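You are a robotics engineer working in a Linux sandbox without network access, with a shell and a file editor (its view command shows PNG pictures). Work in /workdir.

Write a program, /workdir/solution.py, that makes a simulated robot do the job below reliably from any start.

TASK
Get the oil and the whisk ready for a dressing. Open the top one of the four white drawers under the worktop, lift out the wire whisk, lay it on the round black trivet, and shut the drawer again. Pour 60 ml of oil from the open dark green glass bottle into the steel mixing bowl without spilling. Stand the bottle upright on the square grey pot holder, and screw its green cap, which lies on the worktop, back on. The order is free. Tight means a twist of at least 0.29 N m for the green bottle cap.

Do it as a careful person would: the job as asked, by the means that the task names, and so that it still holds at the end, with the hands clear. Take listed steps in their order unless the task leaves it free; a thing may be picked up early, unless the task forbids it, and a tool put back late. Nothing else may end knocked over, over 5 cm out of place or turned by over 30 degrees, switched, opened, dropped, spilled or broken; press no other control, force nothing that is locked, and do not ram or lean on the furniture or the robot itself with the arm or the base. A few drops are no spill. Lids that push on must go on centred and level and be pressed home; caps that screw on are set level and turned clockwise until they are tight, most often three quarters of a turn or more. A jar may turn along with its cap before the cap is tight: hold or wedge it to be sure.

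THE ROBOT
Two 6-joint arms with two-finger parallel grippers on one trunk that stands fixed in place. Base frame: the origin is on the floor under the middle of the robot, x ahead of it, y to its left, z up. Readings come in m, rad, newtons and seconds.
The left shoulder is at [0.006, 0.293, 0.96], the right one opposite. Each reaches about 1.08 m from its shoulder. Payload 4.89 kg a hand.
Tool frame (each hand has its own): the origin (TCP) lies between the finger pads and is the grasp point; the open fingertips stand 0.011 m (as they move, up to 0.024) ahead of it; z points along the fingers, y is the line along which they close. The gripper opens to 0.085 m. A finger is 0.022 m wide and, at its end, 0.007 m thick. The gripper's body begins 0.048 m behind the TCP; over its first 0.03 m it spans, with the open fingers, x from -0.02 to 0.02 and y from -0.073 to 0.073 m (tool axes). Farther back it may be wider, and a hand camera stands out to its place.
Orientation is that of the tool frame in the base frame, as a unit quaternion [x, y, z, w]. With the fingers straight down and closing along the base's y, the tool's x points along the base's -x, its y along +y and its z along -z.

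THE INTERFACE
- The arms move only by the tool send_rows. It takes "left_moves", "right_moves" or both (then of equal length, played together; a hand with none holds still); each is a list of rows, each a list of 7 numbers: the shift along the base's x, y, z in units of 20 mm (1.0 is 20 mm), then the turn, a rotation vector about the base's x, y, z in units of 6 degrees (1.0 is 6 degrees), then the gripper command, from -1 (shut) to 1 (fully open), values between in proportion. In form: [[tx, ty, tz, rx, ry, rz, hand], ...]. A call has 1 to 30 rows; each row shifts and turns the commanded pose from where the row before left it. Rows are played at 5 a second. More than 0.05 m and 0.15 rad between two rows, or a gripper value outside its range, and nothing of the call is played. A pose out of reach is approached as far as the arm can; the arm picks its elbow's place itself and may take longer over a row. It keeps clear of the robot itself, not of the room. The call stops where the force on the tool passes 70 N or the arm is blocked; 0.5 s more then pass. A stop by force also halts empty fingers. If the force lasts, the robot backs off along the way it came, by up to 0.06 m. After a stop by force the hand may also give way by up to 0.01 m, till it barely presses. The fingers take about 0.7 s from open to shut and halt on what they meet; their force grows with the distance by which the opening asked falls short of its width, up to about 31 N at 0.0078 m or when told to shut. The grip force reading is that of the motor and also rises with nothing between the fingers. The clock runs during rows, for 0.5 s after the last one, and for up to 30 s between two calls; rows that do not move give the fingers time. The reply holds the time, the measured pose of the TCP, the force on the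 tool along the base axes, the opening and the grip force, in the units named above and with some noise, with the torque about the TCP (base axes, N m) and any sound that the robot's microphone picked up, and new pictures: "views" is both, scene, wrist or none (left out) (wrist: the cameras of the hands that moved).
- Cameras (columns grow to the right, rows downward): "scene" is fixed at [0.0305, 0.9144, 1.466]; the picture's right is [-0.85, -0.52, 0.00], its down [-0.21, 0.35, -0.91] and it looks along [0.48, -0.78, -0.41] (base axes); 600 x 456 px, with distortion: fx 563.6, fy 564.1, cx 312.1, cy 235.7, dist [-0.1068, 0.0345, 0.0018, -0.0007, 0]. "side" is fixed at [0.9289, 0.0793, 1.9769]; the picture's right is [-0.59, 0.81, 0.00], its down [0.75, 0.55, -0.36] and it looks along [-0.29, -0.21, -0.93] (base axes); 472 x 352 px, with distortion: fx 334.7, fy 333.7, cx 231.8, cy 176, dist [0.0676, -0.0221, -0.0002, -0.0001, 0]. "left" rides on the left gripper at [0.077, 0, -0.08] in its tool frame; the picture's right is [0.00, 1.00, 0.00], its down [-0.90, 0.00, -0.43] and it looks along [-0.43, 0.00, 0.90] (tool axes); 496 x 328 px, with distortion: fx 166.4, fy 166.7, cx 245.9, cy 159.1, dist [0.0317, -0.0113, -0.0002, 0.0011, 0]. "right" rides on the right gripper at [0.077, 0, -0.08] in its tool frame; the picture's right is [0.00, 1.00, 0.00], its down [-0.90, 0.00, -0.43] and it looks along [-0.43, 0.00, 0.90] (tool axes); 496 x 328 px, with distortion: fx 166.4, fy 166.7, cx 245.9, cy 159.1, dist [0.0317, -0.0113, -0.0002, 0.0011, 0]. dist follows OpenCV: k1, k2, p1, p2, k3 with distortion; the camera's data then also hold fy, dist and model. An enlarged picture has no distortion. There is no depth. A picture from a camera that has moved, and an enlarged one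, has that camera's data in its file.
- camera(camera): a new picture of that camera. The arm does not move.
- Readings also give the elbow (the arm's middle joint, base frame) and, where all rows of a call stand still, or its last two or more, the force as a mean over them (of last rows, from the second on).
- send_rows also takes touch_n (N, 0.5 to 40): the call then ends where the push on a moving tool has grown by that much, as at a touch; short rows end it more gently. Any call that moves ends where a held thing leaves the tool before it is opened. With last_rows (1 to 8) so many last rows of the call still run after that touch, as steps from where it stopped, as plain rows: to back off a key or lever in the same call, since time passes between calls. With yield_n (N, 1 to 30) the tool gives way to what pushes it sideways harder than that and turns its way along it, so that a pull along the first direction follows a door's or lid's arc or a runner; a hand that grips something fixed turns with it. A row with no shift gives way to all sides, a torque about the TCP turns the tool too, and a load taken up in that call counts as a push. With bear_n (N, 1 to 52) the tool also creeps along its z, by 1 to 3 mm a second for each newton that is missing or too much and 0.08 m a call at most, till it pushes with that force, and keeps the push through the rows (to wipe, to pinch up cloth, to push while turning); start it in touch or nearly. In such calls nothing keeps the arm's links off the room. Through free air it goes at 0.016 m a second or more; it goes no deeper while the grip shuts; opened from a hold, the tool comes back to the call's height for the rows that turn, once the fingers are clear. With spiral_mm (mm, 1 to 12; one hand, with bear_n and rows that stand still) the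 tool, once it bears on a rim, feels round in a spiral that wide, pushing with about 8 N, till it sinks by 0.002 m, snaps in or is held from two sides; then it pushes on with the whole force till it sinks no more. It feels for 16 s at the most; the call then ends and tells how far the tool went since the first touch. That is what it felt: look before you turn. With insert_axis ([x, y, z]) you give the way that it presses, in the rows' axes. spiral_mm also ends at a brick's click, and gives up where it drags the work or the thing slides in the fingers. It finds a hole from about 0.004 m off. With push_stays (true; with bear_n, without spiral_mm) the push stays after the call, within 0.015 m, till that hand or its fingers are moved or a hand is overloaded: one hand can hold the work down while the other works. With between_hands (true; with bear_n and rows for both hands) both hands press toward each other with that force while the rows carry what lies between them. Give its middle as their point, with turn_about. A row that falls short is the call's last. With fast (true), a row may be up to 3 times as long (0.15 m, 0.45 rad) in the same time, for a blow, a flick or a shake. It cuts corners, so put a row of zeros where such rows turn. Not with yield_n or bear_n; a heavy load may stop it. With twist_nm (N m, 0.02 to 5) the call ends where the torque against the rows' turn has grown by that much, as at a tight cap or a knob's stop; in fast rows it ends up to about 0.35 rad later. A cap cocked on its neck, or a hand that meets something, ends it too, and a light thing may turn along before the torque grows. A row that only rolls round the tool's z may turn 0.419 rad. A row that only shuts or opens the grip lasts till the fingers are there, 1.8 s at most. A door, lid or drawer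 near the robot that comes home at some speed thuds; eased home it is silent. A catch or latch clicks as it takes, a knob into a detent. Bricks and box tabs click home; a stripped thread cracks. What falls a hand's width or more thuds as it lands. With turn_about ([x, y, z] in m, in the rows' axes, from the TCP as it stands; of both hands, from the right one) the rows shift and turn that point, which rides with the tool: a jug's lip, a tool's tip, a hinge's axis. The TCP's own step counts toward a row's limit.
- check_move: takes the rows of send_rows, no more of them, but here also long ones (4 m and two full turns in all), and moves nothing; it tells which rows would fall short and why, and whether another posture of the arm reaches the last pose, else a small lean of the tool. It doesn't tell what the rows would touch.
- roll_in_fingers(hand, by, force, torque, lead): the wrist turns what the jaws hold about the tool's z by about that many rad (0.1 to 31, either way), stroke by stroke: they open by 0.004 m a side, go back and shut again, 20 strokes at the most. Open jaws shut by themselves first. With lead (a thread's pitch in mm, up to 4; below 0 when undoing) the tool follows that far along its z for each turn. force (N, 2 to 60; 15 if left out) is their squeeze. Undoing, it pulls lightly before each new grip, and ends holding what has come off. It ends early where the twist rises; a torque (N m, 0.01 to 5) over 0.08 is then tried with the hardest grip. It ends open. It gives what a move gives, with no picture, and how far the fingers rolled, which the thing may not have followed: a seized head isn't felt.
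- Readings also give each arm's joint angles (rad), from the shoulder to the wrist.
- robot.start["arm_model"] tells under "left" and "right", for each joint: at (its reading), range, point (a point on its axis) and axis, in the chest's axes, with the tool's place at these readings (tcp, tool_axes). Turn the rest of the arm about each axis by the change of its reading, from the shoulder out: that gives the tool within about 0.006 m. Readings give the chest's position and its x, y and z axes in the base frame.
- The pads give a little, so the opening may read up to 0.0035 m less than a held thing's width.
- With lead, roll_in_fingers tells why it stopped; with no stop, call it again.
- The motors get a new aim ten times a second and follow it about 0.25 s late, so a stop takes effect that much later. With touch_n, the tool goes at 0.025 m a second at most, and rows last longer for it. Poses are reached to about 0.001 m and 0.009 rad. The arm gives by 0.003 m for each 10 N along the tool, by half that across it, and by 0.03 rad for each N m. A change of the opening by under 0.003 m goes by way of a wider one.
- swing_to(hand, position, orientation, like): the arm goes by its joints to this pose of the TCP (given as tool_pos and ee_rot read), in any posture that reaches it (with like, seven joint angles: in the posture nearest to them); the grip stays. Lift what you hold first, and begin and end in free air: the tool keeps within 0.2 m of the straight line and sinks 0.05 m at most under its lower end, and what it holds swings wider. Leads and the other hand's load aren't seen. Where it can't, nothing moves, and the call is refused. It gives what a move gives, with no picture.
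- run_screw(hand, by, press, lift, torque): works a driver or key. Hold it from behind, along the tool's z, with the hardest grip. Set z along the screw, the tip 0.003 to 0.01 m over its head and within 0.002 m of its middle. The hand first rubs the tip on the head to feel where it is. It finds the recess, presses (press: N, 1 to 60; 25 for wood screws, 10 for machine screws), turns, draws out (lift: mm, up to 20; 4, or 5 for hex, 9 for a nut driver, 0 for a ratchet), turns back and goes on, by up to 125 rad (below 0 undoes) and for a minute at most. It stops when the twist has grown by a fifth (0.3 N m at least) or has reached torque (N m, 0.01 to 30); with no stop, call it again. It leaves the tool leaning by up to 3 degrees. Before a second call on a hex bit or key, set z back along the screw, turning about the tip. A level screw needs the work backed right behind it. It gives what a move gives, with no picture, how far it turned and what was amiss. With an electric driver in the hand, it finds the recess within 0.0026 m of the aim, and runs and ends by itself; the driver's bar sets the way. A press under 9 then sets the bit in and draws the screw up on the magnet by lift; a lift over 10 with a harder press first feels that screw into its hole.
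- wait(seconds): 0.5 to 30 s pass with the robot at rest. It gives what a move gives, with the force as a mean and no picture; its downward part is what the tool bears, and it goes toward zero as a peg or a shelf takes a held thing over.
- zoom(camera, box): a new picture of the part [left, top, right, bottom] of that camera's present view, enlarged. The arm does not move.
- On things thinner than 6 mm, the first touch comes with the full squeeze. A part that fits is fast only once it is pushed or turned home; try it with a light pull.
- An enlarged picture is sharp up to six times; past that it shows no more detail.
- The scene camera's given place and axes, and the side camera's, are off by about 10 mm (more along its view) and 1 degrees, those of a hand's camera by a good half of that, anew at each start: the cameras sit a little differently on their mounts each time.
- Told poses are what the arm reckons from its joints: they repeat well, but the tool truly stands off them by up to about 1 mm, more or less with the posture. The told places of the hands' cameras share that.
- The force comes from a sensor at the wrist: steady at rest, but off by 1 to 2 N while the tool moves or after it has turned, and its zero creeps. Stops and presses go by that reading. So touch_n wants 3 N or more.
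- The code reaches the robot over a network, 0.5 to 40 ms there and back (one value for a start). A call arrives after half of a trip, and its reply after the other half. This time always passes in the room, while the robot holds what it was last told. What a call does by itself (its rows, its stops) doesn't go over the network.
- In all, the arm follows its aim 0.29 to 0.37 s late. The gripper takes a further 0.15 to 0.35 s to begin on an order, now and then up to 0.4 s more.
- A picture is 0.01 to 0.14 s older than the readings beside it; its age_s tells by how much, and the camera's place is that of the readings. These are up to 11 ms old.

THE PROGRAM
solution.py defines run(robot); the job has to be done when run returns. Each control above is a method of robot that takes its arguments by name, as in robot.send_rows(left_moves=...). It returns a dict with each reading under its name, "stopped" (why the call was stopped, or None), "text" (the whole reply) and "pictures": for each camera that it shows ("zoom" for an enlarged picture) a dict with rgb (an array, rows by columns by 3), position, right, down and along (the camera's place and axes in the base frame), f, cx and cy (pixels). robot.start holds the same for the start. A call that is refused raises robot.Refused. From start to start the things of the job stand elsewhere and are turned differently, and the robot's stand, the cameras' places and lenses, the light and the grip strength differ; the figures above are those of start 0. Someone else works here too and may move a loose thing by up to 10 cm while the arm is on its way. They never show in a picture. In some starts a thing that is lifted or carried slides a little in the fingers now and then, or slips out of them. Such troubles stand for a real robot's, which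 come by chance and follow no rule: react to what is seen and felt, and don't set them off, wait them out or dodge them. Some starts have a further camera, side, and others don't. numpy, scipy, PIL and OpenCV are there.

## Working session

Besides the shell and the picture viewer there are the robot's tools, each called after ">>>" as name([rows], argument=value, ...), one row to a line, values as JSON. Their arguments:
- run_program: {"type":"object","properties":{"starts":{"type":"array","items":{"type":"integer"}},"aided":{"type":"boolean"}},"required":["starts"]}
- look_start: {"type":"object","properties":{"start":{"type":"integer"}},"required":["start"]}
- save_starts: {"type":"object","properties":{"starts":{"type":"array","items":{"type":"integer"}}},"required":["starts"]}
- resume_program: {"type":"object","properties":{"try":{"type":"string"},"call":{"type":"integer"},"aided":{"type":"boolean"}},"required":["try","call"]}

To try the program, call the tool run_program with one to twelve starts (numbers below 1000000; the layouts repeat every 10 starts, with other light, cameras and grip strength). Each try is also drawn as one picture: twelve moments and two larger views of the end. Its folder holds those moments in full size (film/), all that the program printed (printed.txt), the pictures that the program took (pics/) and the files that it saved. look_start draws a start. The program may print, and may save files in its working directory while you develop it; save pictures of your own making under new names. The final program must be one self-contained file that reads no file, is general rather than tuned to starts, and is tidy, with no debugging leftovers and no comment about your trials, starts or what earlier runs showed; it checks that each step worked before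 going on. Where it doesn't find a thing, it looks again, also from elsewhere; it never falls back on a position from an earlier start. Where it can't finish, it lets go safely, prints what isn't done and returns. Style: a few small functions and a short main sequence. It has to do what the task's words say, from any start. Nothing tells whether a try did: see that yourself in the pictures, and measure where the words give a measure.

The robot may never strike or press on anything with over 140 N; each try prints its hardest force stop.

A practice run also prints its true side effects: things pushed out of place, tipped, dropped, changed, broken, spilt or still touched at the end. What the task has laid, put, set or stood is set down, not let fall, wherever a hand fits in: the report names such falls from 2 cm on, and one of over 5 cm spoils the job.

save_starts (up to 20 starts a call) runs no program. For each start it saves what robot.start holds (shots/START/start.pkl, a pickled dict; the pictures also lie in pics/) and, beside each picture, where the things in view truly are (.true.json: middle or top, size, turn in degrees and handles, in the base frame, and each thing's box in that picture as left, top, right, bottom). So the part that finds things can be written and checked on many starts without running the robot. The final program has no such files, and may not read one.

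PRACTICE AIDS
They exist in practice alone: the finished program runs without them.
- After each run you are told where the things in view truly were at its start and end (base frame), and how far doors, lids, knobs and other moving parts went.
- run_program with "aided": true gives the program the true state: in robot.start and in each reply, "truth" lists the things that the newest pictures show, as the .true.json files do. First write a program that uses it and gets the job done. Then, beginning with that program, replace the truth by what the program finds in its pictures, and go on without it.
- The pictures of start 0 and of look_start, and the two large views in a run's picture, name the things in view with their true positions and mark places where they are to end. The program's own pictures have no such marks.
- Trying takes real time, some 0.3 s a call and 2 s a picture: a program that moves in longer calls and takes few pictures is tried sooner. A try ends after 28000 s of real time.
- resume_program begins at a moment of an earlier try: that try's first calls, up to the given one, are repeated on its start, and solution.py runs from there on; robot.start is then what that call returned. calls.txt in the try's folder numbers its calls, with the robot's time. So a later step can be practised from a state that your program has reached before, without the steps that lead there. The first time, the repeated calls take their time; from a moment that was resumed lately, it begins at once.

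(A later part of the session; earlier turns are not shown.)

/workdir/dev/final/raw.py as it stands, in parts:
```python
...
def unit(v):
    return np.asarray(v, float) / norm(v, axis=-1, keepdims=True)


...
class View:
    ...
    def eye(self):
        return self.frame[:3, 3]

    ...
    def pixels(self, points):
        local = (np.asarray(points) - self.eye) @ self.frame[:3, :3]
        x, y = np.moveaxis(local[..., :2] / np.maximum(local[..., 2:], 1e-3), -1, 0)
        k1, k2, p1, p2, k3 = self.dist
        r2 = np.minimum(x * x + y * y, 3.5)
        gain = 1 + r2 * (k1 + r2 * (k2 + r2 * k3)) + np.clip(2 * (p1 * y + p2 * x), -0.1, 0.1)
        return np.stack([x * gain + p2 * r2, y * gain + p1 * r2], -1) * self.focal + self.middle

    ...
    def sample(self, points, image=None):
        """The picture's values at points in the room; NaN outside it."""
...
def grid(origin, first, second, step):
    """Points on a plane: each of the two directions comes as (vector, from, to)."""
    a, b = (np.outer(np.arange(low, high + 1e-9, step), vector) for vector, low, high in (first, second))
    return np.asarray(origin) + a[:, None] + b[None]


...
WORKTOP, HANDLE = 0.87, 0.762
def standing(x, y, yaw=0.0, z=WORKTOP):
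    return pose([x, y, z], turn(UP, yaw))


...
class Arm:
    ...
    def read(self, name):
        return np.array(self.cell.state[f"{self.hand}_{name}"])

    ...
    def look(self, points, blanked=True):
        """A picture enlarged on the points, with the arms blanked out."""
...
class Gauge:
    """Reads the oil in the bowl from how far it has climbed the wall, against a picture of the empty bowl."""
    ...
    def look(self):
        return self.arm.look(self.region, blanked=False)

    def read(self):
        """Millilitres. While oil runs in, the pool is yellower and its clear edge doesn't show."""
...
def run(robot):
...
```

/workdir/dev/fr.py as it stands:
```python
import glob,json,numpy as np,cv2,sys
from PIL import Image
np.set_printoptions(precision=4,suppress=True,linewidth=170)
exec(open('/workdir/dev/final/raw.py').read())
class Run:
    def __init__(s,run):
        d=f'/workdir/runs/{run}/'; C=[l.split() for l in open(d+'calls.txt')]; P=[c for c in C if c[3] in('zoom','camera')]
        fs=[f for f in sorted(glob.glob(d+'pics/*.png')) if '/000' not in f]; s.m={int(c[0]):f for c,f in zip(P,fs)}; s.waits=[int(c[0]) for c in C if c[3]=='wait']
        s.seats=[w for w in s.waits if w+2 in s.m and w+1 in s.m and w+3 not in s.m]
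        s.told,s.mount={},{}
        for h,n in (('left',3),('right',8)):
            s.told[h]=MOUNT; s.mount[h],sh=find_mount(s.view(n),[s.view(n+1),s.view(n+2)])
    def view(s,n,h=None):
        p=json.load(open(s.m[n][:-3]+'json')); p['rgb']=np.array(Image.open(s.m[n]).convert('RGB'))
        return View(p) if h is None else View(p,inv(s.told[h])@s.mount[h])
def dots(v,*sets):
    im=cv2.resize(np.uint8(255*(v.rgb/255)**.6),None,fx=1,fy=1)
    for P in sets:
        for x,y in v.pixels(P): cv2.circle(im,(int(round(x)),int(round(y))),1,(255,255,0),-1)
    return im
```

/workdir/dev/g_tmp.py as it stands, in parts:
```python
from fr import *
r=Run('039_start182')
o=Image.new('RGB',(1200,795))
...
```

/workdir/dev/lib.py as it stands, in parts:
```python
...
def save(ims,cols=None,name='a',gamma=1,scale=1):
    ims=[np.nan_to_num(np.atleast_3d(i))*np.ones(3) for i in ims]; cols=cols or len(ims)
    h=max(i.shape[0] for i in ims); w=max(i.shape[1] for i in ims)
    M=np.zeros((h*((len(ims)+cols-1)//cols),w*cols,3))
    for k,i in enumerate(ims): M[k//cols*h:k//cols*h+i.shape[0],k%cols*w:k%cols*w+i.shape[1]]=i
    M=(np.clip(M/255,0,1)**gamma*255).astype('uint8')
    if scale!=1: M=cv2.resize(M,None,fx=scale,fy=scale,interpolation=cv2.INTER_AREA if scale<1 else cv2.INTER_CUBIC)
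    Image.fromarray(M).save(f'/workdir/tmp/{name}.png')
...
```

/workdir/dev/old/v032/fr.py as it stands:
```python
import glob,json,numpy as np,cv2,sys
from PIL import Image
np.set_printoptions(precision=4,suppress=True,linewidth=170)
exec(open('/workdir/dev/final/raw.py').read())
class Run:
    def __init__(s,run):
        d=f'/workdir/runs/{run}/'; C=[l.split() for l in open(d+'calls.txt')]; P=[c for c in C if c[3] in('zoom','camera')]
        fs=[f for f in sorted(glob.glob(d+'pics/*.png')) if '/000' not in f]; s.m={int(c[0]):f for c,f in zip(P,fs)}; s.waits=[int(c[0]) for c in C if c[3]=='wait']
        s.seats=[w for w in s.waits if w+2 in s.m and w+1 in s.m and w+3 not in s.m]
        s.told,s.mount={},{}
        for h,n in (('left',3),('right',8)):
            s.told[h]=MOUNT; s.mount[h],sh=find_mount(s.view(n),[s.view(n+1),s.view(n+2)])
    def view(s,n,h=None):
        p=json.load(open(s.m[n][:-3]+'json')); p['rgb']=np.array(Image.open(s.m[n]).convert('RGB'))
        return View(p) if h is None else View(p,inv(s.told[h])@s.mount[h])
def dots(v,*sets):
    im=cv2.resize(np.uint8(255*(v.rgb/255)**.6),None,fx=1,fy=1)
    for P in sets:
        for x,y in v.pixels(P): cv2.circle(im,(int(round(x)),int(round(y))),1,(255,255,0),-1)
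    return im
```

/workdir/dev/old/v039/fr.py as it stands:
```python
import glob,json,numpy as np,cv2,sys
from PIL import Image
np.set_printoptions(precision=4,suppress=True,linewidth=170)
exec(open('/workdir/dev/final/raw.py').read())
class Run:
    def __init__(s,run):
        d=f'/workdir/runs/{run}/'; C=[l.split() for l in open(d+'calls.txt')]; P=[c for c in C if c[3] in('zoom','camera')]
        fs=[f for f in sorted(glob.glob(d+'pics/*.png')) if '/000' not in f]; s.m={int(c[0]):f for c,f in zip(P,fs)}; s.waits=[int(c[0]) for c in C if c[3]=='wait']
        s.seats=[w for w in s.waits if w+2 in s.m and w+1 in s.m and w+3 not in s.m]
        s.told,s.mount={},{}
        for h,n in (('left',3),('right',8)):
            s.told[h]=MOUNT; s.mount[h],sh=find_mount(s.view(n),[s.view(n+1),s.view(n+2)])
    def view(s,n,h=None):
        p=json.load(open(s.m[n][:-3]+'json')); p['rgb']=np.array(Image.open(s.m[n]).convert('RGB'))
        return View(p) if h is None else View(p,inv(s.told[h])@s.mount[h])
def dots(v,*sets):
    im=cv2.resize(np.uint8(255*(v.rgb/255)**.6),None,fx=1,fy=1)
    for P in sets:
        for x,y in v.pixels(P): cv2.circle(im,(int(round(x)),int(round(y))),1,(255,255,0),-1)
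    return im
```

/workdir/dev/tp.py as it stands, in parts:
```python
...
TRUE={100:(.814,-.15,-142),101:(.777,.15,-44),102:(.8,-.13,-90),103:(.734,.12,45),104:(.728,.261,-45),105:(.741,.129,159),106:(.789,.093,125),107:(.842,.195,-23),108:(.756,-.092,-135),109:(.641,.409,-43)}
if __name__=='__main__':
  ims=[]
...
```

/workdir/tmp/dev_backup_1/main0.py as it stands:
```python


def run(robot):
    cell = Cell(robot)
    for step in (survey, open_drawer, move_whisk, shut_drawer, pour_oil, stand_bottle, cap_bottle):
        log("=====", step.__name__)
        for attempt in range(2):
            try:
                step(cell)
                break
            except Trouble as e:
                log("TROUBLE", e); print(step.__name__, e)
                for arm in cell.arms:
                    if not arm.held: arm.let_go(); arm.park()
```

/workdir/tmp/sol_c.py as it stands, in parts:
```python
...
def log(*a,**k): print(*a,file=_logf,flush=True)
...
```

View /workdir/tmp/a.png

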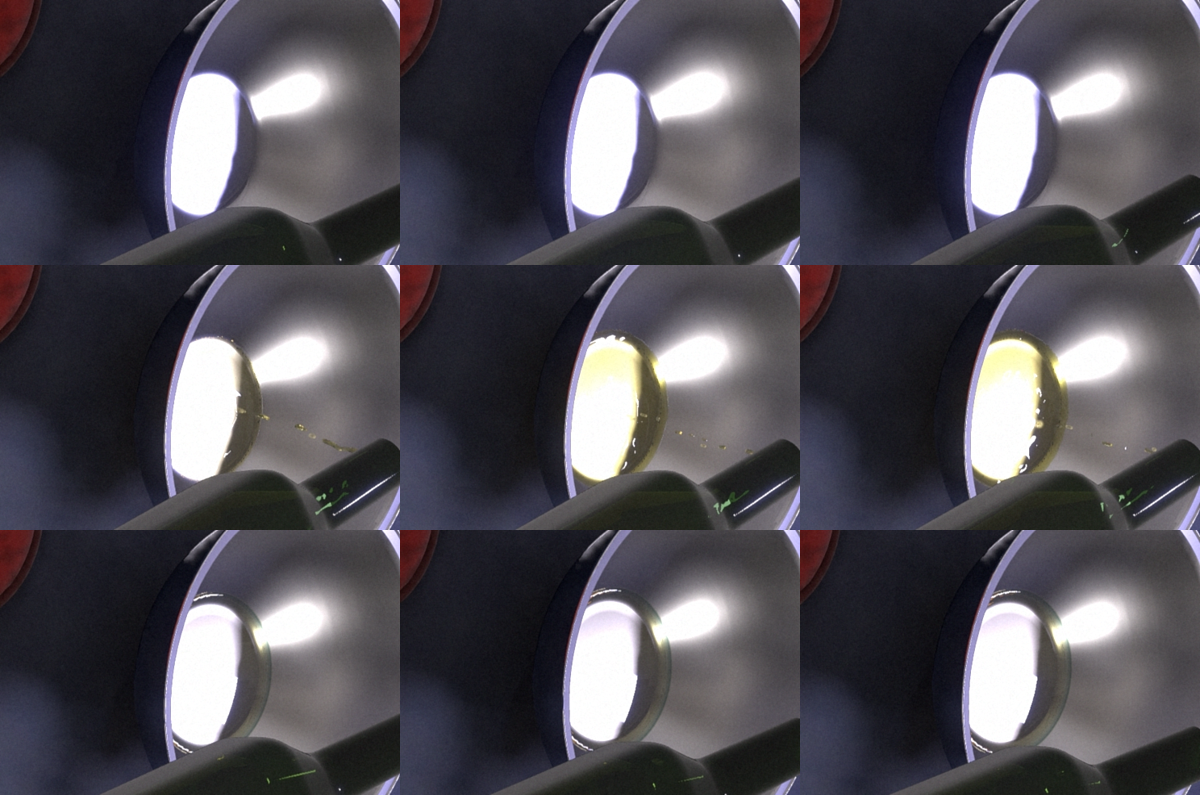

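```bash
cd /workdir/dev; cat > gr.py <<'E'
from fr import *
import types
BOWLS={0:(1.065,-0.307),1:(0.901,0.386),2:(1.02,-0.05),3:(0.969,0.4),4:(0.87,0.52),5:(0.876,0.412),6:(0.974,0.442),7:(0.898,0.474),8:(0.969,-0.24),9:(0.868,0.701)}
def replay(run,show=False):
    r=Run.__new__(Run); d=f'/workdir/runs/{run}/'; C=[l.split() for l in open(d+'calls.txt')]; P=[c for c in C if c[3] in('zoom','camera')]
    fs=[f for f in sorted(glob.glob(d+'pics/*.png')) if '/000' not in f]; r.m={int(c[0]):f for c,f in zip(P,fs)}
    waits=[int(c[0]) for c,p in zip(C[1:],C) if c[3]=='wait' and float(c[1])-float(p[1])>2.9 and int(c[0])>20]
    n=waits[0]-2
    while n-1 not in r.m and n-2 in r.m: n-=2
    zero=n-3; v=r.view(zero)
    h,w=v.rgb.shape[:2]; G=grid(np.array([*BOWLS[int(run[-1])],WORKTOP+0.01]),(np.eye(3)[0],-.12,.12),(np.eye(3)[1],-.12,.12),0.002).reshape(-1,3)
    mid=G[norm(v.pixels(G)-[w/2,h/2],axis=1).argmin()]
    xy=BOWLS[int(run[-1])] if norm(mid[:2]-BOWLS[int(run[-1])])<0.03 else mid[:2]+0.008*unit((mid-v.eye)[:2])
    cur=[zero]; arm=types.SimpleNamespace(look=lambda *a,**k:r.view(cur[0]),screens=lambda:(np.array([[9.,9,9]]),np.array([.001])))
    g=Gauge(arm,standing(*xy)); out=[]
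    for k in [k for k in r.m if zero<k<waits[0]+4]:
        cur[0]=k; ml=g.read()
        change=np.nan_to_num(np.log(g.look().sample(g.wall)+8)-g.empty); pr=np.median(change-change[-30:].mean(0),1)
        out.append((ml,np.mean(pr[:30,1]-pr[:30,2])))
    out=np.array(out); k0=np.argmax(out[:,0]>0)
    print(run[-3:],'dry y %.2f'%out[:max(k0-1,1),1].max(),'run',out[-6:-3,0].round(),'ymax %.2f'%out[:,1].max(),'set',out[-3:,0].round(),'y %.2f'%out[-1,1],len(waits))
    if show: print(out[:,0].round()); print(norm(pr,axis=1)[::5].round(2))
if __name__=='__main__':
    replay('039_start182',True)
    for d in sorted(glob.glob('/workdir/runs/03[29]_*')+glob.glob('/workdir/runs/02[567]_*')):
        try: replay(d.split('/')[-1])
        except Exception as e: print(d[-3:],repr(e))
E
python3 gr.py
```

```text
182 dry y 0.01 run [51. 54. 59.] ymax 0.20 set [0. 0. 0.] y 0.02 4
[ 0.  0.  0.  0.  0.  0.  0.  0.  0.  0.  0.  0.  0.  0.  0.  0.  0.  0.  0.  0.  0.  0.  0.  0.  0.  0.  0.  0.  0. 30. 39. 31. 31. 32. 31. 39. 38. 40. 44. 49. 51. 54.
 59.  0.  0.  0.]
[0.03 0.03 0.04 0.04 0.04 0.04 0.05 0.04 0.04 0.07 0.24 0.37 0.34 0.29 0.26 0.23 0.2  0.15 0.15 0.18 0.21 0.1  0.07 0.02 0.   0.   0.   0.   0.   0.01 0.01 0.   0.
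 0.   0.   0.   0.01 0.01 0.   0.   0.   0.   0.   0.   0.   0.   0.   0.   0.   0.  ]
130 dry y 0.02 run [43. 50. 59.] ymax 0.41 set [60. 60. 60.] y 0.17 1
131 dry y 0.00 run [60. 60. 61.] ymax 0.51 set [64. 64. 64.] y 0.21 1
132 dry y 0.01 run [47. 56. 62.] ymax 0.32 set [59. 59. 59.] y 0.14 1
133 dry y 0.00 run [51. 51. 53.] ymax 0.58 set [56. 56. 56.] y 0.23 1
134 dry y 0.00 run [55. 56. 60.] ymax 0.57 set [60. 59. 59.] y 0.23 1
135 dry y 0.00 run [60. 60. 61.] ymax 0.46 set [61. 61. 61.] y 0.19 1
136 dry y -0.00 run [51. 52. 54.] ymax 0.47 set [56. 56. 56.] y 0.20 1
137 dry y 0.00 run [56. 57. 59.] ymax 0.46 set [63. 63. 63.] y 0.20 1
138 dry y 0.01 run [59. 61. 65.] ymax 0.57 set [62. 62. 62.] y 0.24 2
139 dry y 0.00 run [50. 55. 58.] ymax 0.43 set [62. 61. 62.] y 0.20 1
140 dry y 0.02 run [51. 55. 59.] ymax 0.41 set [60. 60. 60.] y 0.16 1
141 dry y 0.01 run [60. 60. 61.] ymax 0.52 set [63. 63. 63.] y 0.21 1
142 dry y 0.01 run [57. 59. 62.] ymax 0.39 set [60. 56. 62.] y 0.16 1
143 dry y 0.00 run [52. 53. 56.] ymax 0.57 set [58. 58. 58.] y 0.24 1
144 dry y 0.00 run [49. 54. 56.] ymax 0.57 set [57. 56. 56.] y 0.22 1
145 dry y -0.00 run [55. 59. 60.] ymax 0.56 set [63. 63. 63.] y 0.22 1
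146 dry y 0.00 run [56. 57. 58.] ymax 0.57 set [60. 60. 60.] y 0.23 1
147 dry y 0.00 run [53. 54. 55.] ymax 0.46 set [56. 56. 56.] y 0.20 1
148 dry y 0.00 run [56. 57. 58.] ymax 0.50 set [53. 53. 52.] y 0.21 1
149 dry y 0.00 run [53. 54. 57.] ymax 0.45 set [62. 61. 62.] y 0.20 1
150 dry y 0.02 run [50. 55. 60.] ymax 0.43 set [60. 60. 60.] y 0.17 1
152 dry y 0.00 run [45. 50. 51.] ymax 0.36 set [53. 53. 52.] y 0.13 1
160 dry y -0.00 run [38. 40. 53.] ymax 0.38 set [59. 59. 59.] y 0.15 1
161 dry y 0.00 run [55. 53. 61.] ymax 0.49 set [60. 60. 60.] y 0.20 1
162 dry y 0.00 run [41. 47. 50.] ymax 0.35 set [49. 49. 49.] y 0.14 1
163 dry y 0.00 run [55. 56. 57.] ymax 0.56 set [55. 55. 55.] y 0.23 1
164 dry y 0.00 run [57. 56. 59.] ymax 0.54 set [60. 60. 60.] y 0.22 1
165 dry y 0.00 run [59. 59. 61.] ymax 0.55 set [61. 60. 60.] y 0.22 1
166 dry y 0.00 run [54. 54. 58.] ymax 0.47 set [62. 61. 61.] y 0.21 1
167 dry y 0.00 run [53. 55. 59.] ymax 0.45 set [61. 61. 61.] y 0.20 1
168 dry y 0.00 run [52. 54. 57.] ymax 0.53 set [56. 56. 56.] y 0.21 1
169 dry y 0.00 run [53. 51. 60.] ymax 0.44 set [60. 59. 60.] y 0.18 1
170 dry y 0.01 run [53. 59. 61.] ymax 0.42 set [62. 62. 62.] y 0.16 1
171 dry y 0.00 run [64. 64. 69.] ymax 0.51 set [70. 70. 70.] y 0.21 1
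172 dry y 0.00 run [56. 56. 57.] ymax 0.33 set [11. 12. 12.] y 0.14 3
173 dry y 0.00 run [55. 55. 57.] ymax 0.47 set [58. 58. 58.] y 0.20 1
174 dry y -0.00 run [55. 56. 58.] ymax 0.52 set [63. 64. 63.] y 0.21 1
175 dry y 0.00 run [55. 55. 57.] ymax 0.55 set [56. 56. 56.] y 0.22 1
176 dry y 0.01 run [53. 54. 55.] ymax 0.47 set [57. 57. 57.] y 0.20 1
177 dry y 0.00 run [56. 55. 59.] ymax 0.47 set [62. 63. 63.] y 0.21 1
178 dry y 0.00 run [52. 54. 55.] ymax 0.60 set [50. 51. 51.] y 0.25 1
179 dry y 0.00 run [51. 54. 57.] ymax 0.43 set [61. 61. 61.] y 0.19 1
180 dry y 0.01 run [53. 56. 60.] ymax 0.39 set [60. 60. 60.] y 0.15 1
181 dry y 0.00 run [55. 55. 57.] ymax 0.48 set [56. 57. 57.] y 0.19 1
182 dry y 0.01 run [51. 54. 59.] ymax 0.20 set [0. 0. 0.] y 0.02 4
183 dry y 0.00 run [57. 57. 59.] ymax 0.51 set [64. 65. 64.] y 0.22 1
184 dry y 0.00 run [58. 59. 58.] ymax 0.54 set [60. 59. 60.] y 0.23 1
185 dry y 0.00 run [54. 56. 58.] ymax 0.55 set [60. 60. 60.] y 0.22 1
186 dry y 0.00 run [49. 52. 57.] ymax 0.46 set [57. 57. 58.] y 0.20 1
187 dry y 0.00 run [56. 56. 59.] ymax 0.45 set [63. 62. 62.] y 0.19 1
188 dry y 0.00 run [48. 52. 56.] ymax 0.55 set [56. 56. 56.] y 0.22 1
189 dry y 0.01 run [56. 48. 56.] ymax 0.40 set [59. 59. 59.] y 0.18 1
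```

```bash
cd /workdir/dev; cat oil.py; cat gr.py
```

```text
# ---- Handling the bottle ---------------------------------------------------------------------------------------------

BOTTLE_BALLS = np.array([[0, 0, 0.01, 0.048], *([0, 0, z, 0.042] for z in (0.04, 0.075, 0.115, 0.155, 0.19)),
                         [0, 0, 0.245, 0.018], [0, 0, 0.278, 0.018]])
BODY_GRIPS = [tool_pose(0.125 * UP - 0.009 * heading(azimuth), azimuth, 0.5) for azimuth in AZIMUTHS[::9]]
NECK_GRIPS = [tool_pose(0.255 * UP - 0.008 * heading(azimuth), azimuth, pitch)
              for azimuth in AZIMUTHS for pitch in (0.1, 0.5, 0.9)]
BODY_WIDTHS, NECK_WIDTHS = (0.064, 0.076), (0.023, 0.033)
HIGH_HOLD = 0.15  # A hand higher up the bottle than this can't tip it safely.


def level_back(G, distance):
    return moved(G, -distance * unit(G[:3, 2] * [1, 1, 0]))


def bottle_ease(arm, G):
    """A hand that is rolled too far can't come round with the bottle upright."""
    if not ik(arm.hand, G)[0, 5] < 1.5:
        return -1.0
    path = [level_back(G, 0.075), G, moved(G, 0.05 * UP)]
    return arm.ease(path, ignore=["bottle", "pot holder"], load=NO_LOAD, opening=OPEN)


def reach_bottle(cell, arm, grip):
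    """Come up to the bottle in stages, looking at it each time; give the rest of the way in."""
    for distance in (0.15, 0.075):
        stage = level_back(cell.places[BOTTLE] @ grip, distance)
        if distance < 0.1 or arm.ease([stage]) > 0.01:
            arm.go(stage)
            cell.confirm(BOTTLE)
    return [level_back(cell.places[BOTTLE] @ grip, distance) for distance in (0.075, 0)]


def check_hold(arm):
    """See with the other camera how the bottle has slid and swung between the fingers, and allow for it."""
    G, doubt = arm.pose, [0.002, 0.002, 0.005, 0.02]
    B = G @ inv(arm.hold)
    slid = lambda x, y, z, lean: moved(turned(B, G[:3, 3], G[:3, 1], lean), [x, y, z])
    shape = lambda values: [placed(slid(*values), part) for part in BOTTLE.parts]
    if arm.other.sees(placed(B, BOTTLE.corners)):
        view = arm.other.look(placed(B, BOTTLE.corners) + solid((0.03, -0.08), (0.03, 0.03))[:, None])
        guesses = product([0], [0], np.linspace(-0.06, 0.02, 5), np.linspace(-0.16, 0.16, 5))
        rough = [search([view], [-np.log(view.rgb[..., 2] + 10)], shape, guess, doubt) for guess in guesses]
        start, clarity = max(rough, key=lambda found: found[1] - 0.4 * abs(found[0][3]))
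        values, share = fit([view], shape, start, doubt)
        log("hold", values, round(share, 2), round(clarity, 2))
        if min(clarity, share) > 0.45:
            hold = inv(slid(0, 0, *values[2:] * (np.abs(values[2:]) > [0.008, 0.06]))) @ G
            arm.hold, arm.origin, arm.load = hold, list(arm.origin @ inv(arm.hold) @ hold), carried(hold, BOTTLE_BALLS)


def take_bottle(cell, arms, grips):
    B = cell.locate(BOTTLE)
    options = ((merit(bottle_ease(arm, B @ grip), 0.04), arm, grip) for arm, grip in product(arms, grips))
    arm, grip = best(options, "take the bottle")
    way_in, arm.hold = reach_bottle(cell, arm, grip), grip
    widths = BODY_WIDTHS if grip[2, 3] < 0.2 else NECK_WIDTHS
    arm.seize("bottle", way_in, widths, [moved(way_in[-1], 0.05 * UP)], carried(grip, BOTTLE_BALLS))
    check_hold(arm)
    arm.move(arm.origin[-1])
    return arm


def put_bottle(cell, arm, suits):
    """Stand the held bottle on the pot holder, near its middle, turned as suits the next step."""
    middle = cell.locate(HOLDER)[:3, 3]
    spots = [np.zeros(3), *ring(0.012, 0, count=8), *ring(0.024, 0, count=8)]
    stands = ((standing(*(middle + spot)[:2], yaw, WORKTOP + HOLDER_HEIGHT), norm(spot))
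              for spot, yaw in product(spots, AZIMUTHS))
    ease = lambda G: min(bottle_ease(arm, G), 0.015 + arm.ease([moved(G, 0.05 * UP)]))
    stands = ranked((merit(ease(B @ arm.hold), 0.025, 40 * off), B) for B, off in stands)
    B, = best(weighed(stands, suits, 12) or stands, "stand the bottle on the pot holder")
    arm.go(moved(B @ arm.hold, 0.05 * UP), upright=True)
    cell.confirm(HOLDER, cell.free)
    check_hold(arm)
    arm.move(moved(B @ arm.hold, 0.04 * UP))
    arm.set_down(B @ arm.hold)
    arm.let_go()
    cell.put(BOTTLE, B)
    arm.park()


# ---- Step: the oil ---------------------------------------------------------------------------------------------------

WANTED = 60.0  # millilitres
POISED = 80.0  # degrees of tilt, a little short of where the oil runs
# The bowl's floor, how much its wall widens with height there, and the millilitres for a metre of depth.
POOL_RADIUS, POOL_FLOOR, POOL_FLARE, POOL_ML = 0.046, 0.0023, 1.3, 9600
DEPTHS = np.arange(-0.005, 0.02, 0.0001)


def tilted(bowl, hold, towards, twist, tilt):
    """The tool's pose as the bottle tips sideways about its shoulder, till its mouth is over the bowl's middle."""
    away = max(0, 1 - (tilt / 75) ** 2)
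    pivot = bowl[:3, 3] - (0.125 + 0.05 * away) * heading(towards) + (0.168 + 0.15 * away) * UP
    R = turn(heading(towards + np.pi / 2), np.radians(tilt)) @ turn(UP, towards + twist - yaw_of(hold))
    return pose(pivot - 0.182 * R[:, 2], R) @ hold


def pour_plans(cell, arm, hold=BODY_GRIPS[0]):
    for towards, twist, side in product(AZIMUTHS, np.radians(range(30, 106, 15)), (-1, 1)):
        tipped = partial(tilted, cell.places[BOWL], hold, towards, side * twist)
        path = [tipped(tilt) for tilt in range(0, 106, 15)]
        ease = arm.ease(path, ignore=["bottle"], load=carried(hold, BOTTLE_BALLS), opening=0.07)
        yield merit(ease, 0.012, 1 - np.sin(twist)), tipped


def fetch_bottle(cell):
    """The bottle's body in a hand that can pour; if none reaches it, the bottle is first stood where one does."""
    cell.seek(BOWL, cell.free)
    pourers = [arm for arm in cell.arms if ranked(pour_plans(cell, arm))]
    if not pourers:
        raise Trouble("no arm can pour into the bowl")
    suits = lambda B: max(merit(bottle_ease(arm, B @ grip), 0.03) for arm in pourers for grip in BODY_GRIPS)
    arm = cell.holder("bottle")
    if arm in pourers and arm.hold[2, 3] < HIGH_HOLD:
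        return arm
    if arm or suits(cell.locate(BOTTLE)) <= 0.002:
        direct = any(bottle_ease(arm, cell.places[BOTTLE] @ grip) > 0.005 for arm in cell.arms for grip in BODY_GRIPS)
        put_bottle(cell, arm or take_bottle(cell, cell.arms, BODY_GRIPS if direct else NECK_GRIPS), suits)
    return take_bottle(cell, pourers, BODY_GRIPS)


def watched_pours(cell, arm):
    """Ways to pour, each with poses from which the other camera sees the bowl's floor; steep views come first."""
    points = placed(cell.places[BOWL], solid((0.055, 0.008), (0.11, 0.105, 0, 12)))
    plans = ranked(pour_plans(cell, arm, arm.hold))
    views = ((0.5, 0.6, 0.7, 0.4), (54, 49, 60)), ((0.6, 0.7, 0.8, 0.9), (46, 43)), ((0.8, 0.9, 1.0), (41, 39, 37))
    for view, (_, tipped) in product(views, plans[::len(plans) // 20 + 1]):
        sweep, pouring = arm.swept([tipped(tilt) for tilt in (0, 35, 65, 92)]), arm.swept([tipped(POISED), tipped(92)])
        if goals := arm.other.viewpoints(points, *view, other=sweep, screens=pouring):
            yield tipped, goals


def ready_to_pour(cell, arm):
    """Bring the bottle up to the bowl, and the other camera to where it can watch."""
    cell.seek(BOWL, ())
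    for tipped, goals in watched_pours(cell, arm):
        if arm.hold[2, 3] > HIGH_HOLD:
            raise Trouble("the bottle has slid far in the fingers")
        with suppress(NoWay):
            arm.go(tipped(0), upright=True)
            check_hold(arm)
            arm.other.go(*goals)
            d = arm.other.lens().eye - cell.places[BOWL][:3, 3]; log("plan watch", round(norm(d), 2), round(np.degrees(np.arcsin(d[2] / norm(d)))))
            cell.confirm(BOWL, within=0.025)
            if arm.hold[2, 3] < HIGH_HOLD:
                return tipped
    raise Trouble("the bowl can't be both reached and watched")


class Gauge:
    """Reads the oil in the bowl from how far it has climbed the wall, against a picture of the empty bowl."""

    def __init__(self, arm, bowl):
        self.arm, self.region, self.yellowest = arm, placed(bowl, ring(0.085, 0.01)), 0.0
        view, floor = self.look(), ring(POOL_RADIUS, POOL_FLOOR, count=240)
        eye = view.eye - bowl[:3, 3]
        at_rim = floor + (eye - floor) * (0.105 - POOL_FLOOR) / (eye[2] - POOL_FLOOR)
        hidden = behind(view.eye, bowl[:3, 3] + floor * [1.2, 1.2, 1], *arm.screens())
        floor = floor[(norm(at_rim[:, :2], axis=1) < 0.102) & ~hidden]
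        middle, clarity = find_circles(view, bowl[:3, 3], floor, (0.014, 0.014, 0)) if len(floor) > 30 else (None, 0)
        log("zero", len(floor), clarity, *(middle - bowl[:3, 3] if clarity else ()))
        if clarity < 0.2:
            raise Trouble("the bowl's floor doesn't show")
        self.wall = middle + floor + DEPTHS[:, None, None] * (POOL_FLARE * unit(floor * [1, 1, 0]) + UP)
        self.empty = np.log(view.sample(self.wall) + 8)

    def look(self):
        return self.arm.look(self.region, blanked=False)

    def read(self):
        """Millilitres. While oil runs in, the pool is yellower and its clear edge doesn't show."""
        change = np.nan_to_num(np.log(self.look().sample(self.wall) + 8) - self.empty)
        dry = change[-30:].mean(0)
        profile = np.median(change - dry, 1)
        wet, yellow = norm(profile, axis=1) > 0.16, np.mean(profile[:30, 1] - profile[:30, 2])
        self.yellowest = max(self.yellowest, yellow)
        depth = DEPTHS[wet].max(initial=0) + 0.0016 * (yellow > 0.7 * self.yellowest) if yellow > 0.07 else 0.0
        log("oil", self.arm.cell.state["time_s"], round(depth * 1000, 1), round(POOL_ML * depth, 1), np.median(np.abs(dry - np.median(dry, 0))).round(3), round(yellow, 2))
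        return POOL_ML * depth


def trickle(cell, arm, tipped, gauge, tilt):
    """Tip the bottle on by small steps, thinning the flow as the bowl fills, then back; give the last tilt."""
    tip = lambda *angles: arm.play([arm.row(*difference(tipped(a), tipped(b))) for a, b in zip(angles, angles[1:])])
    tip(*np.linspace(POISED, tilt, 8))
    flow = 0.0
    while cell.poured + 2.5 + 0.3 * flow < WANTED and tilt < 104:
        before, then = cell.poured, cell.state["time_s"]
        step = np.clip(0.07 * (np.clip((WANTED - before) / 5, 2, 5) - flow), -0.6, 0.35)
        tip(tilt, tilt + step)
        tilt, cell.poured = tilt + step, gauge.read()
        flow = (cell.poured - before) / (cell.state["time_s"] - then)
        log("tilt", round(tilt, 2), round(flow, 1))
    tip(*np.linspace(tilt, POISED, int(abs(tilt - POISED) / 6) + 2))
    cell.call("wait", seconds=3)
    cell.poured = np.median([gauge.read() for _ in range(3)])
    return tilt


def pour_oil(cell):
    """Pour while the other hand's camera measures, and top up if the oil settles short."""
    if not cell.poured:
        arm = fetch_bottle(cell)
        tipped = ready_to_pour(cell, arm)
        way = [tipped(tilt) for tilt in np.linspace(0, POISED, 11)]
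        arm.move(*way)
        try:
            if not cell.confirm(BOWL, within=0.025):
                raise Trouble("the bowl is hidden")
            gauge, tilt = Gauge(arm.other, cell.places[BOWL]), POISED
            for _ in range(3):
                tilt = trickle(cell, arm, tipped, gauge, tilt) - 1.5
                if not 0 < cell.poured < WANTED - 5:
                    break
        finally:
            arm.move(*way[::-1])
        arm.other.park()
    if abs(cell.poured - WANTED) > 9:
        raise Trouble(f"the bowl shows about {cell.poured:.0f} ml")


# ---- Step: the bottle on the pot holder ------------------------------------------------------------------------------


def off_holder(cell):
    return norm((cell.places[HOLDER] - cell.locate(BOTTLE))[:2, 3]) > 0.038


def stand_bottle(cell):
    """On the pot holder, turned so that it can be held and capped there."""
    if cell.holder("bottle") or off_holder(cell):
        cell.seek(CAP, ())
        picks = cap_picks(cell, moved(cell.places[HOLDER], HOLDER_HEIGHT * UP))
        arm = cell.holder("bottle") or take_bottle(cell, cell.arms, BODY_GRIPS)
        put_bottle(cell, arm, lambda B: max(map(score_of, cap_plans(B, picks)), default=0))
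        if off_holder(cell):
            raise Trouble("the bottle doesn't stand on the pot holder")
from fr import *
import types
BOWLS={0:(1.065,-0.307),1:(0.901,0.386),2:(1.02,-0.05),3:(0.969,0.4),4:(0.87,0.52),5:(0.876,0.412),6:(0.974,0.442),7:(0.898,0.474),8:(0.969,-0.24),9:(0.868,0.701)}
def replay(run,show=False):
    r=Run.__new__(Run); d=f'/workdir/runs/{run}/'; C=[l.split() for l in open(d+'calls.txt')]; P=[c for c in C if c[3] in('zoom','camera')]
    fs=[f for f in sorted(glob.glob(d+'pics/*.png')) if '/000' not in f]; r.m={int(c[0]):f for c,f in zip(P,fs)}
    waits=[int(c[0]) for c,p in zip(C[1:],C) if c[3]=='wait' and float(c[1])-float(p[1])>2.9 and int(c[0])>20]
    n=waits[0]-2
    while n-1 not in r.m and n-2 in r.m: n-=2
    zero=n-3; v=r.view(zero)
    h,w=v.rgb.shape[:2]; G=grid(np.array([*BOWLS[int(run[-1])],WORKTOP+0.01]),(np.eye(3)[0],-.12,.12),(np.eye(3)[1],-.12,.12),0.002).reshape(-1,3)
    mid=G[norm(v.pixels(G)-[w/2,h/2],axis=1).argmin()]
    xy=BOWLS[int(run[-1])] if norm(mid[:2]-BOWLS[int(run[-1])])<0.03 else mid[:2]+0.008*unit((mid-v.eye)[:2])
    cur=[zero]; arm=types.SimpleNamespace(look=lambda *a,**k:r.view(cur[0]),screens=lambda:(np.array([[9.,9,9]]),np.array([.001])))
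    g=Gauge(arm,standing(*xy)); out=[]
    for k in [k for k in r.m if zero<k<waits[0]+4]:
        cur[0]=k; ml=g.read()
        change=np.nan_to_num(np.log(g.look().sample(g.wall)+8)-g.empty); pr=np.median(change-change[-30:].mean(0),1)
        out.append((ml,np.mean(pr[:30,1]-pr[:30,2])))
    out=np.array(out); k0=np.argmax(out[:,0]>0)
    print(run[-3:],'dry y %.2f'%out[:max(k0-1,1),1].max(),'run',out[-6:-3,0].round(),'ymax %.2f'%out[:,1].max(),'set',out[-3:,0].round(),'y %.2f'%out[-1,1],len(waits))
    if show: print(out[:,0].round()); print(norm(pr,axis=1)[::5].round(2))
if __name__=='__main__':
    replay('039_start182',True)
    for d in sorted(glob.glob('/workdir/runs/03[29]_*')+glob.glob('/workdir/runs/02[567]_*')):
        try: replay(d.split('/')[-1])
        except Exception as e: print(d[-3:],repr(e))
```

```bash
cd /workdir/dev; cat fr.py; ls ../runs | tail -25; cat ../runs/039_start182/printed.txt; cat ../runs/032_start172/printed.txt
```

```text
import glob,json,numpy as np,cv2,sys
from PIL import Image
np.set_printoptions(precision=4,suppress=True,linewidth=170)
exec(open('/workdir/dev/final/raw.py').read())
class Run:
    def __init__(s,run):
        d=f'/workdir/runs/{run}/'; C=[l.split() for l in open(d+'calls.txt')]; P=[c for c in C if c[3] in('zoom','camera')]
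        fs=[f for f in sorted(glob.glob(d+'pics/*.png')) if '/000' not in f]; s.m={int(c[0]):f for c,f in zip(P,fs)}; s.waits=[int(c[0]) for c in C if c[3]=='wait']
        s.seats=[w for w in s.waits if w+2 in s.m and w+1 in s.m and w+3 not in s.m]
        s.told,s.mount={},{}
        for h,n in (('left',3),('right',8)):
            s.told[h]=MOUNT; s.mount[h],sh=find_mount(s.view(n),[s.view(n+1),s.view(n+2)])
    def view(s,n,h=None):
        p=json.load(open(s.m[n][:-3]+'json')); p['rgb']=np.array(Image.open(s.m[n]).convert('RGB'))
        return View(p) if h is None else View(p,inv(s.told[h])@s.mount[h])
def dots(v,*sets):
    im=cv2.resize(np.uint8(255*(v.rgb/255)**.6),None,fx=1,fy=1)
    for P in sets:
        for x,y in v.pixels(P): cv2.circle(im,(int(round(x)),int(round(y))),1,(255,255,0),-1)
    return im
034_start8
035_start4
035_start5
036_start0
036_start1
036_start2
036_start4
036_start6
036_start8
037_start0
037_start10
037_start2
037_start8
038_start0
038_start8
039_start180
039_start181
039_start182
039_start183
039_start184
039_start185
039_start186
039_start187
039_start188
039_start189
pour_oil: the bottle has slid far in the fingers
pour_oil: the bowl shows about 0 ml
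pour_oil: the bowl shows about 0 ml
pour_oil: the bowl shows about 0 ml
pour_oil: the bowl shows about 0 ml
cap_bottle: the cap slipped out of the right hand
cap_bottle: the cap slipped out of the right hand
Not done: 60 ml of oil in the bowl. The bowl shows about 0 ml of oil.
Done. The bowl shows about 63 ml of oil.
```

```bash
cd /workdir/dev; cat main0.py; wc -l final/raw.py
```

```text
# ---- The job ---------------------------------------------------------------------------------------------------------


def recover(cell, keep):
    """Let go of what stands by itself, put back what is carried unless it is to be kept, and take the hands clear."""
    arms = sorted(cell.arms, key=lambda arm: len(arm.origin))
    for action, arm in product((Arm.let_go, Arm.put_back, Arm.park), arms):
        if not arm.origin or action is Arm.put_back and arm.held not in keep:
            try:
                action(arm)
            except Exception as trouble:
                print(f"{action.__name__}: {trouble}")


def attempt(cell, step, times=5):
    """Do a step, anew after trouble of any kind; tell whether it worked."""
    for left in reversed(range(times)):
        try:
            log("=====", step.__name__)
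            step(cell)
            return True
        except Exception as trouble:
            log("TROUBLE", trouble if isinstance(trouble, Trouble) else __import__("traceback").format_exc())
            print(f"{step.__name__}: {trouble}")
            recover(cell, ("whisk", "bottle") if left else ())
    return False


def run(robot):
    cell = Cell(robot)
    seen = attempt(cell, survey, 2)
    done = {"whisk on the trivet": seen and attempt(cell, open_drawer) and attempt(cell, move_whisk),
            "drawer shut": not cell.drawn or attempt(cell, shut_drawer),
            "60 ml of oil in the bowl": seen and attempt(cell, pour_oil),
            "cap screwed tight": seen and attempt(cell, cap_bottle, 8),
            "bottle on the pot holder": seen and attempt(cell, stand_bottle)}
    missing = ", ".join(goal for goal in done if not done[goal])
    print(f"Not done: {missing}." if missing else "Done.", f"The bowl shows about {cell.poured:.0f} ml of oil.")
1686 final/raw.py
```

```bash
cd /workdir/dev; cat > gr2.py <<'E'
from gr import *
import matplotlib; matplotlib.use('Agg'); import matplotlib.pyplot as plt
def setup(run):
    r=Run.__new__(Run); d=f'/workdir/runs/{run}/'; C=[l.split() for l in open(d+'calls.txt')]; P=[c for c in C if c[3] in('zoom','camera')]
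    fs=[f for f in sorted(glob.glob(d+'pics/*.png')) if '/000' not in f]; r.m={int(c[0]):f for c,f in zip(P,fs)}
    waits=[int(c[0]) for c,p in zip(C[1:],C) if c[3]=='wait' and float(c[1])-float(p[1])>2.9 and int(c[0])>20]
    n=waits[0]-2
    while n-1 not in r.m and n-2 in r.m: n-=2
    zero=n-3; v=r.view(zero)
    h,w=v.rgb.shape[:2]; G=grid(np.array([*BOWLS[int(run[-1])],WORKTOP+0.01]),(np.eye(3)[0],-.12,.12),(np.eye(3)[1],-.12,.12),0.002).reshape(-1,3)
    mid=G[norm(v.pixels(G)-[w/2,h/2],axis=1).argmin()]
    xy=BOWLS[int(run[-1])] if norm(mid[:2]-BOWLS[int(run[-1])])<0.03 else mid[:2]+0.008*unit((mid-v.eye)[:2])
    cur=[zero]; arm=types.SimpleNamespace(look=lambda *a,**k:r.view(cur[0]),screens=lambda:(np.array([[9.,9,9]]),np.array([.001])))
    g=Gauge(arm,standing(*xy))
    return r,g,cur,zero,waits
if __name__=='__main__':
    rows=[]
    for run in sys.argv[1:]:
        r,g,cur,zero,waits=setup(run)
        ks=[zero,waits[0]-2]+[w+1 for w in waits[:3]]
        print(run,ks,waits)
        ims=[]
        for k in ks:
            v=r.view(k); im=dots(v,g.wall[50,::6],g.wall[112,::6]); ims.append(cv2.resize(im,(400,300)))
        ims+= [ims[0]*0]*(5-len(ims))
        rows.append(np.hstack(ims))
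    Image.fromarray(np.vstack(rows)).save('/tmp/g2.png')
E
python3 -c "import matplotlib" 2>&1; sed -i '/matplotlib/d' gr2.py; python3 gr2.py 039_start182 032_start172 027_start162 039_start180
```

```text
Traceback (most recent call last):
  File "<string>", line 1, in <module>
    import matplotlib
ModuleNotFoundError: No module named 'matplotlib'
039_start182 [144, 231, 234, 317, 398] [233, 316, 397, 481]
032_start172 [116, 215, 218, 236, 250] [217, 235, 249]
027_start162 [114, 197, 200] [199]
039_start180 [109, 190, 193] [192]
```

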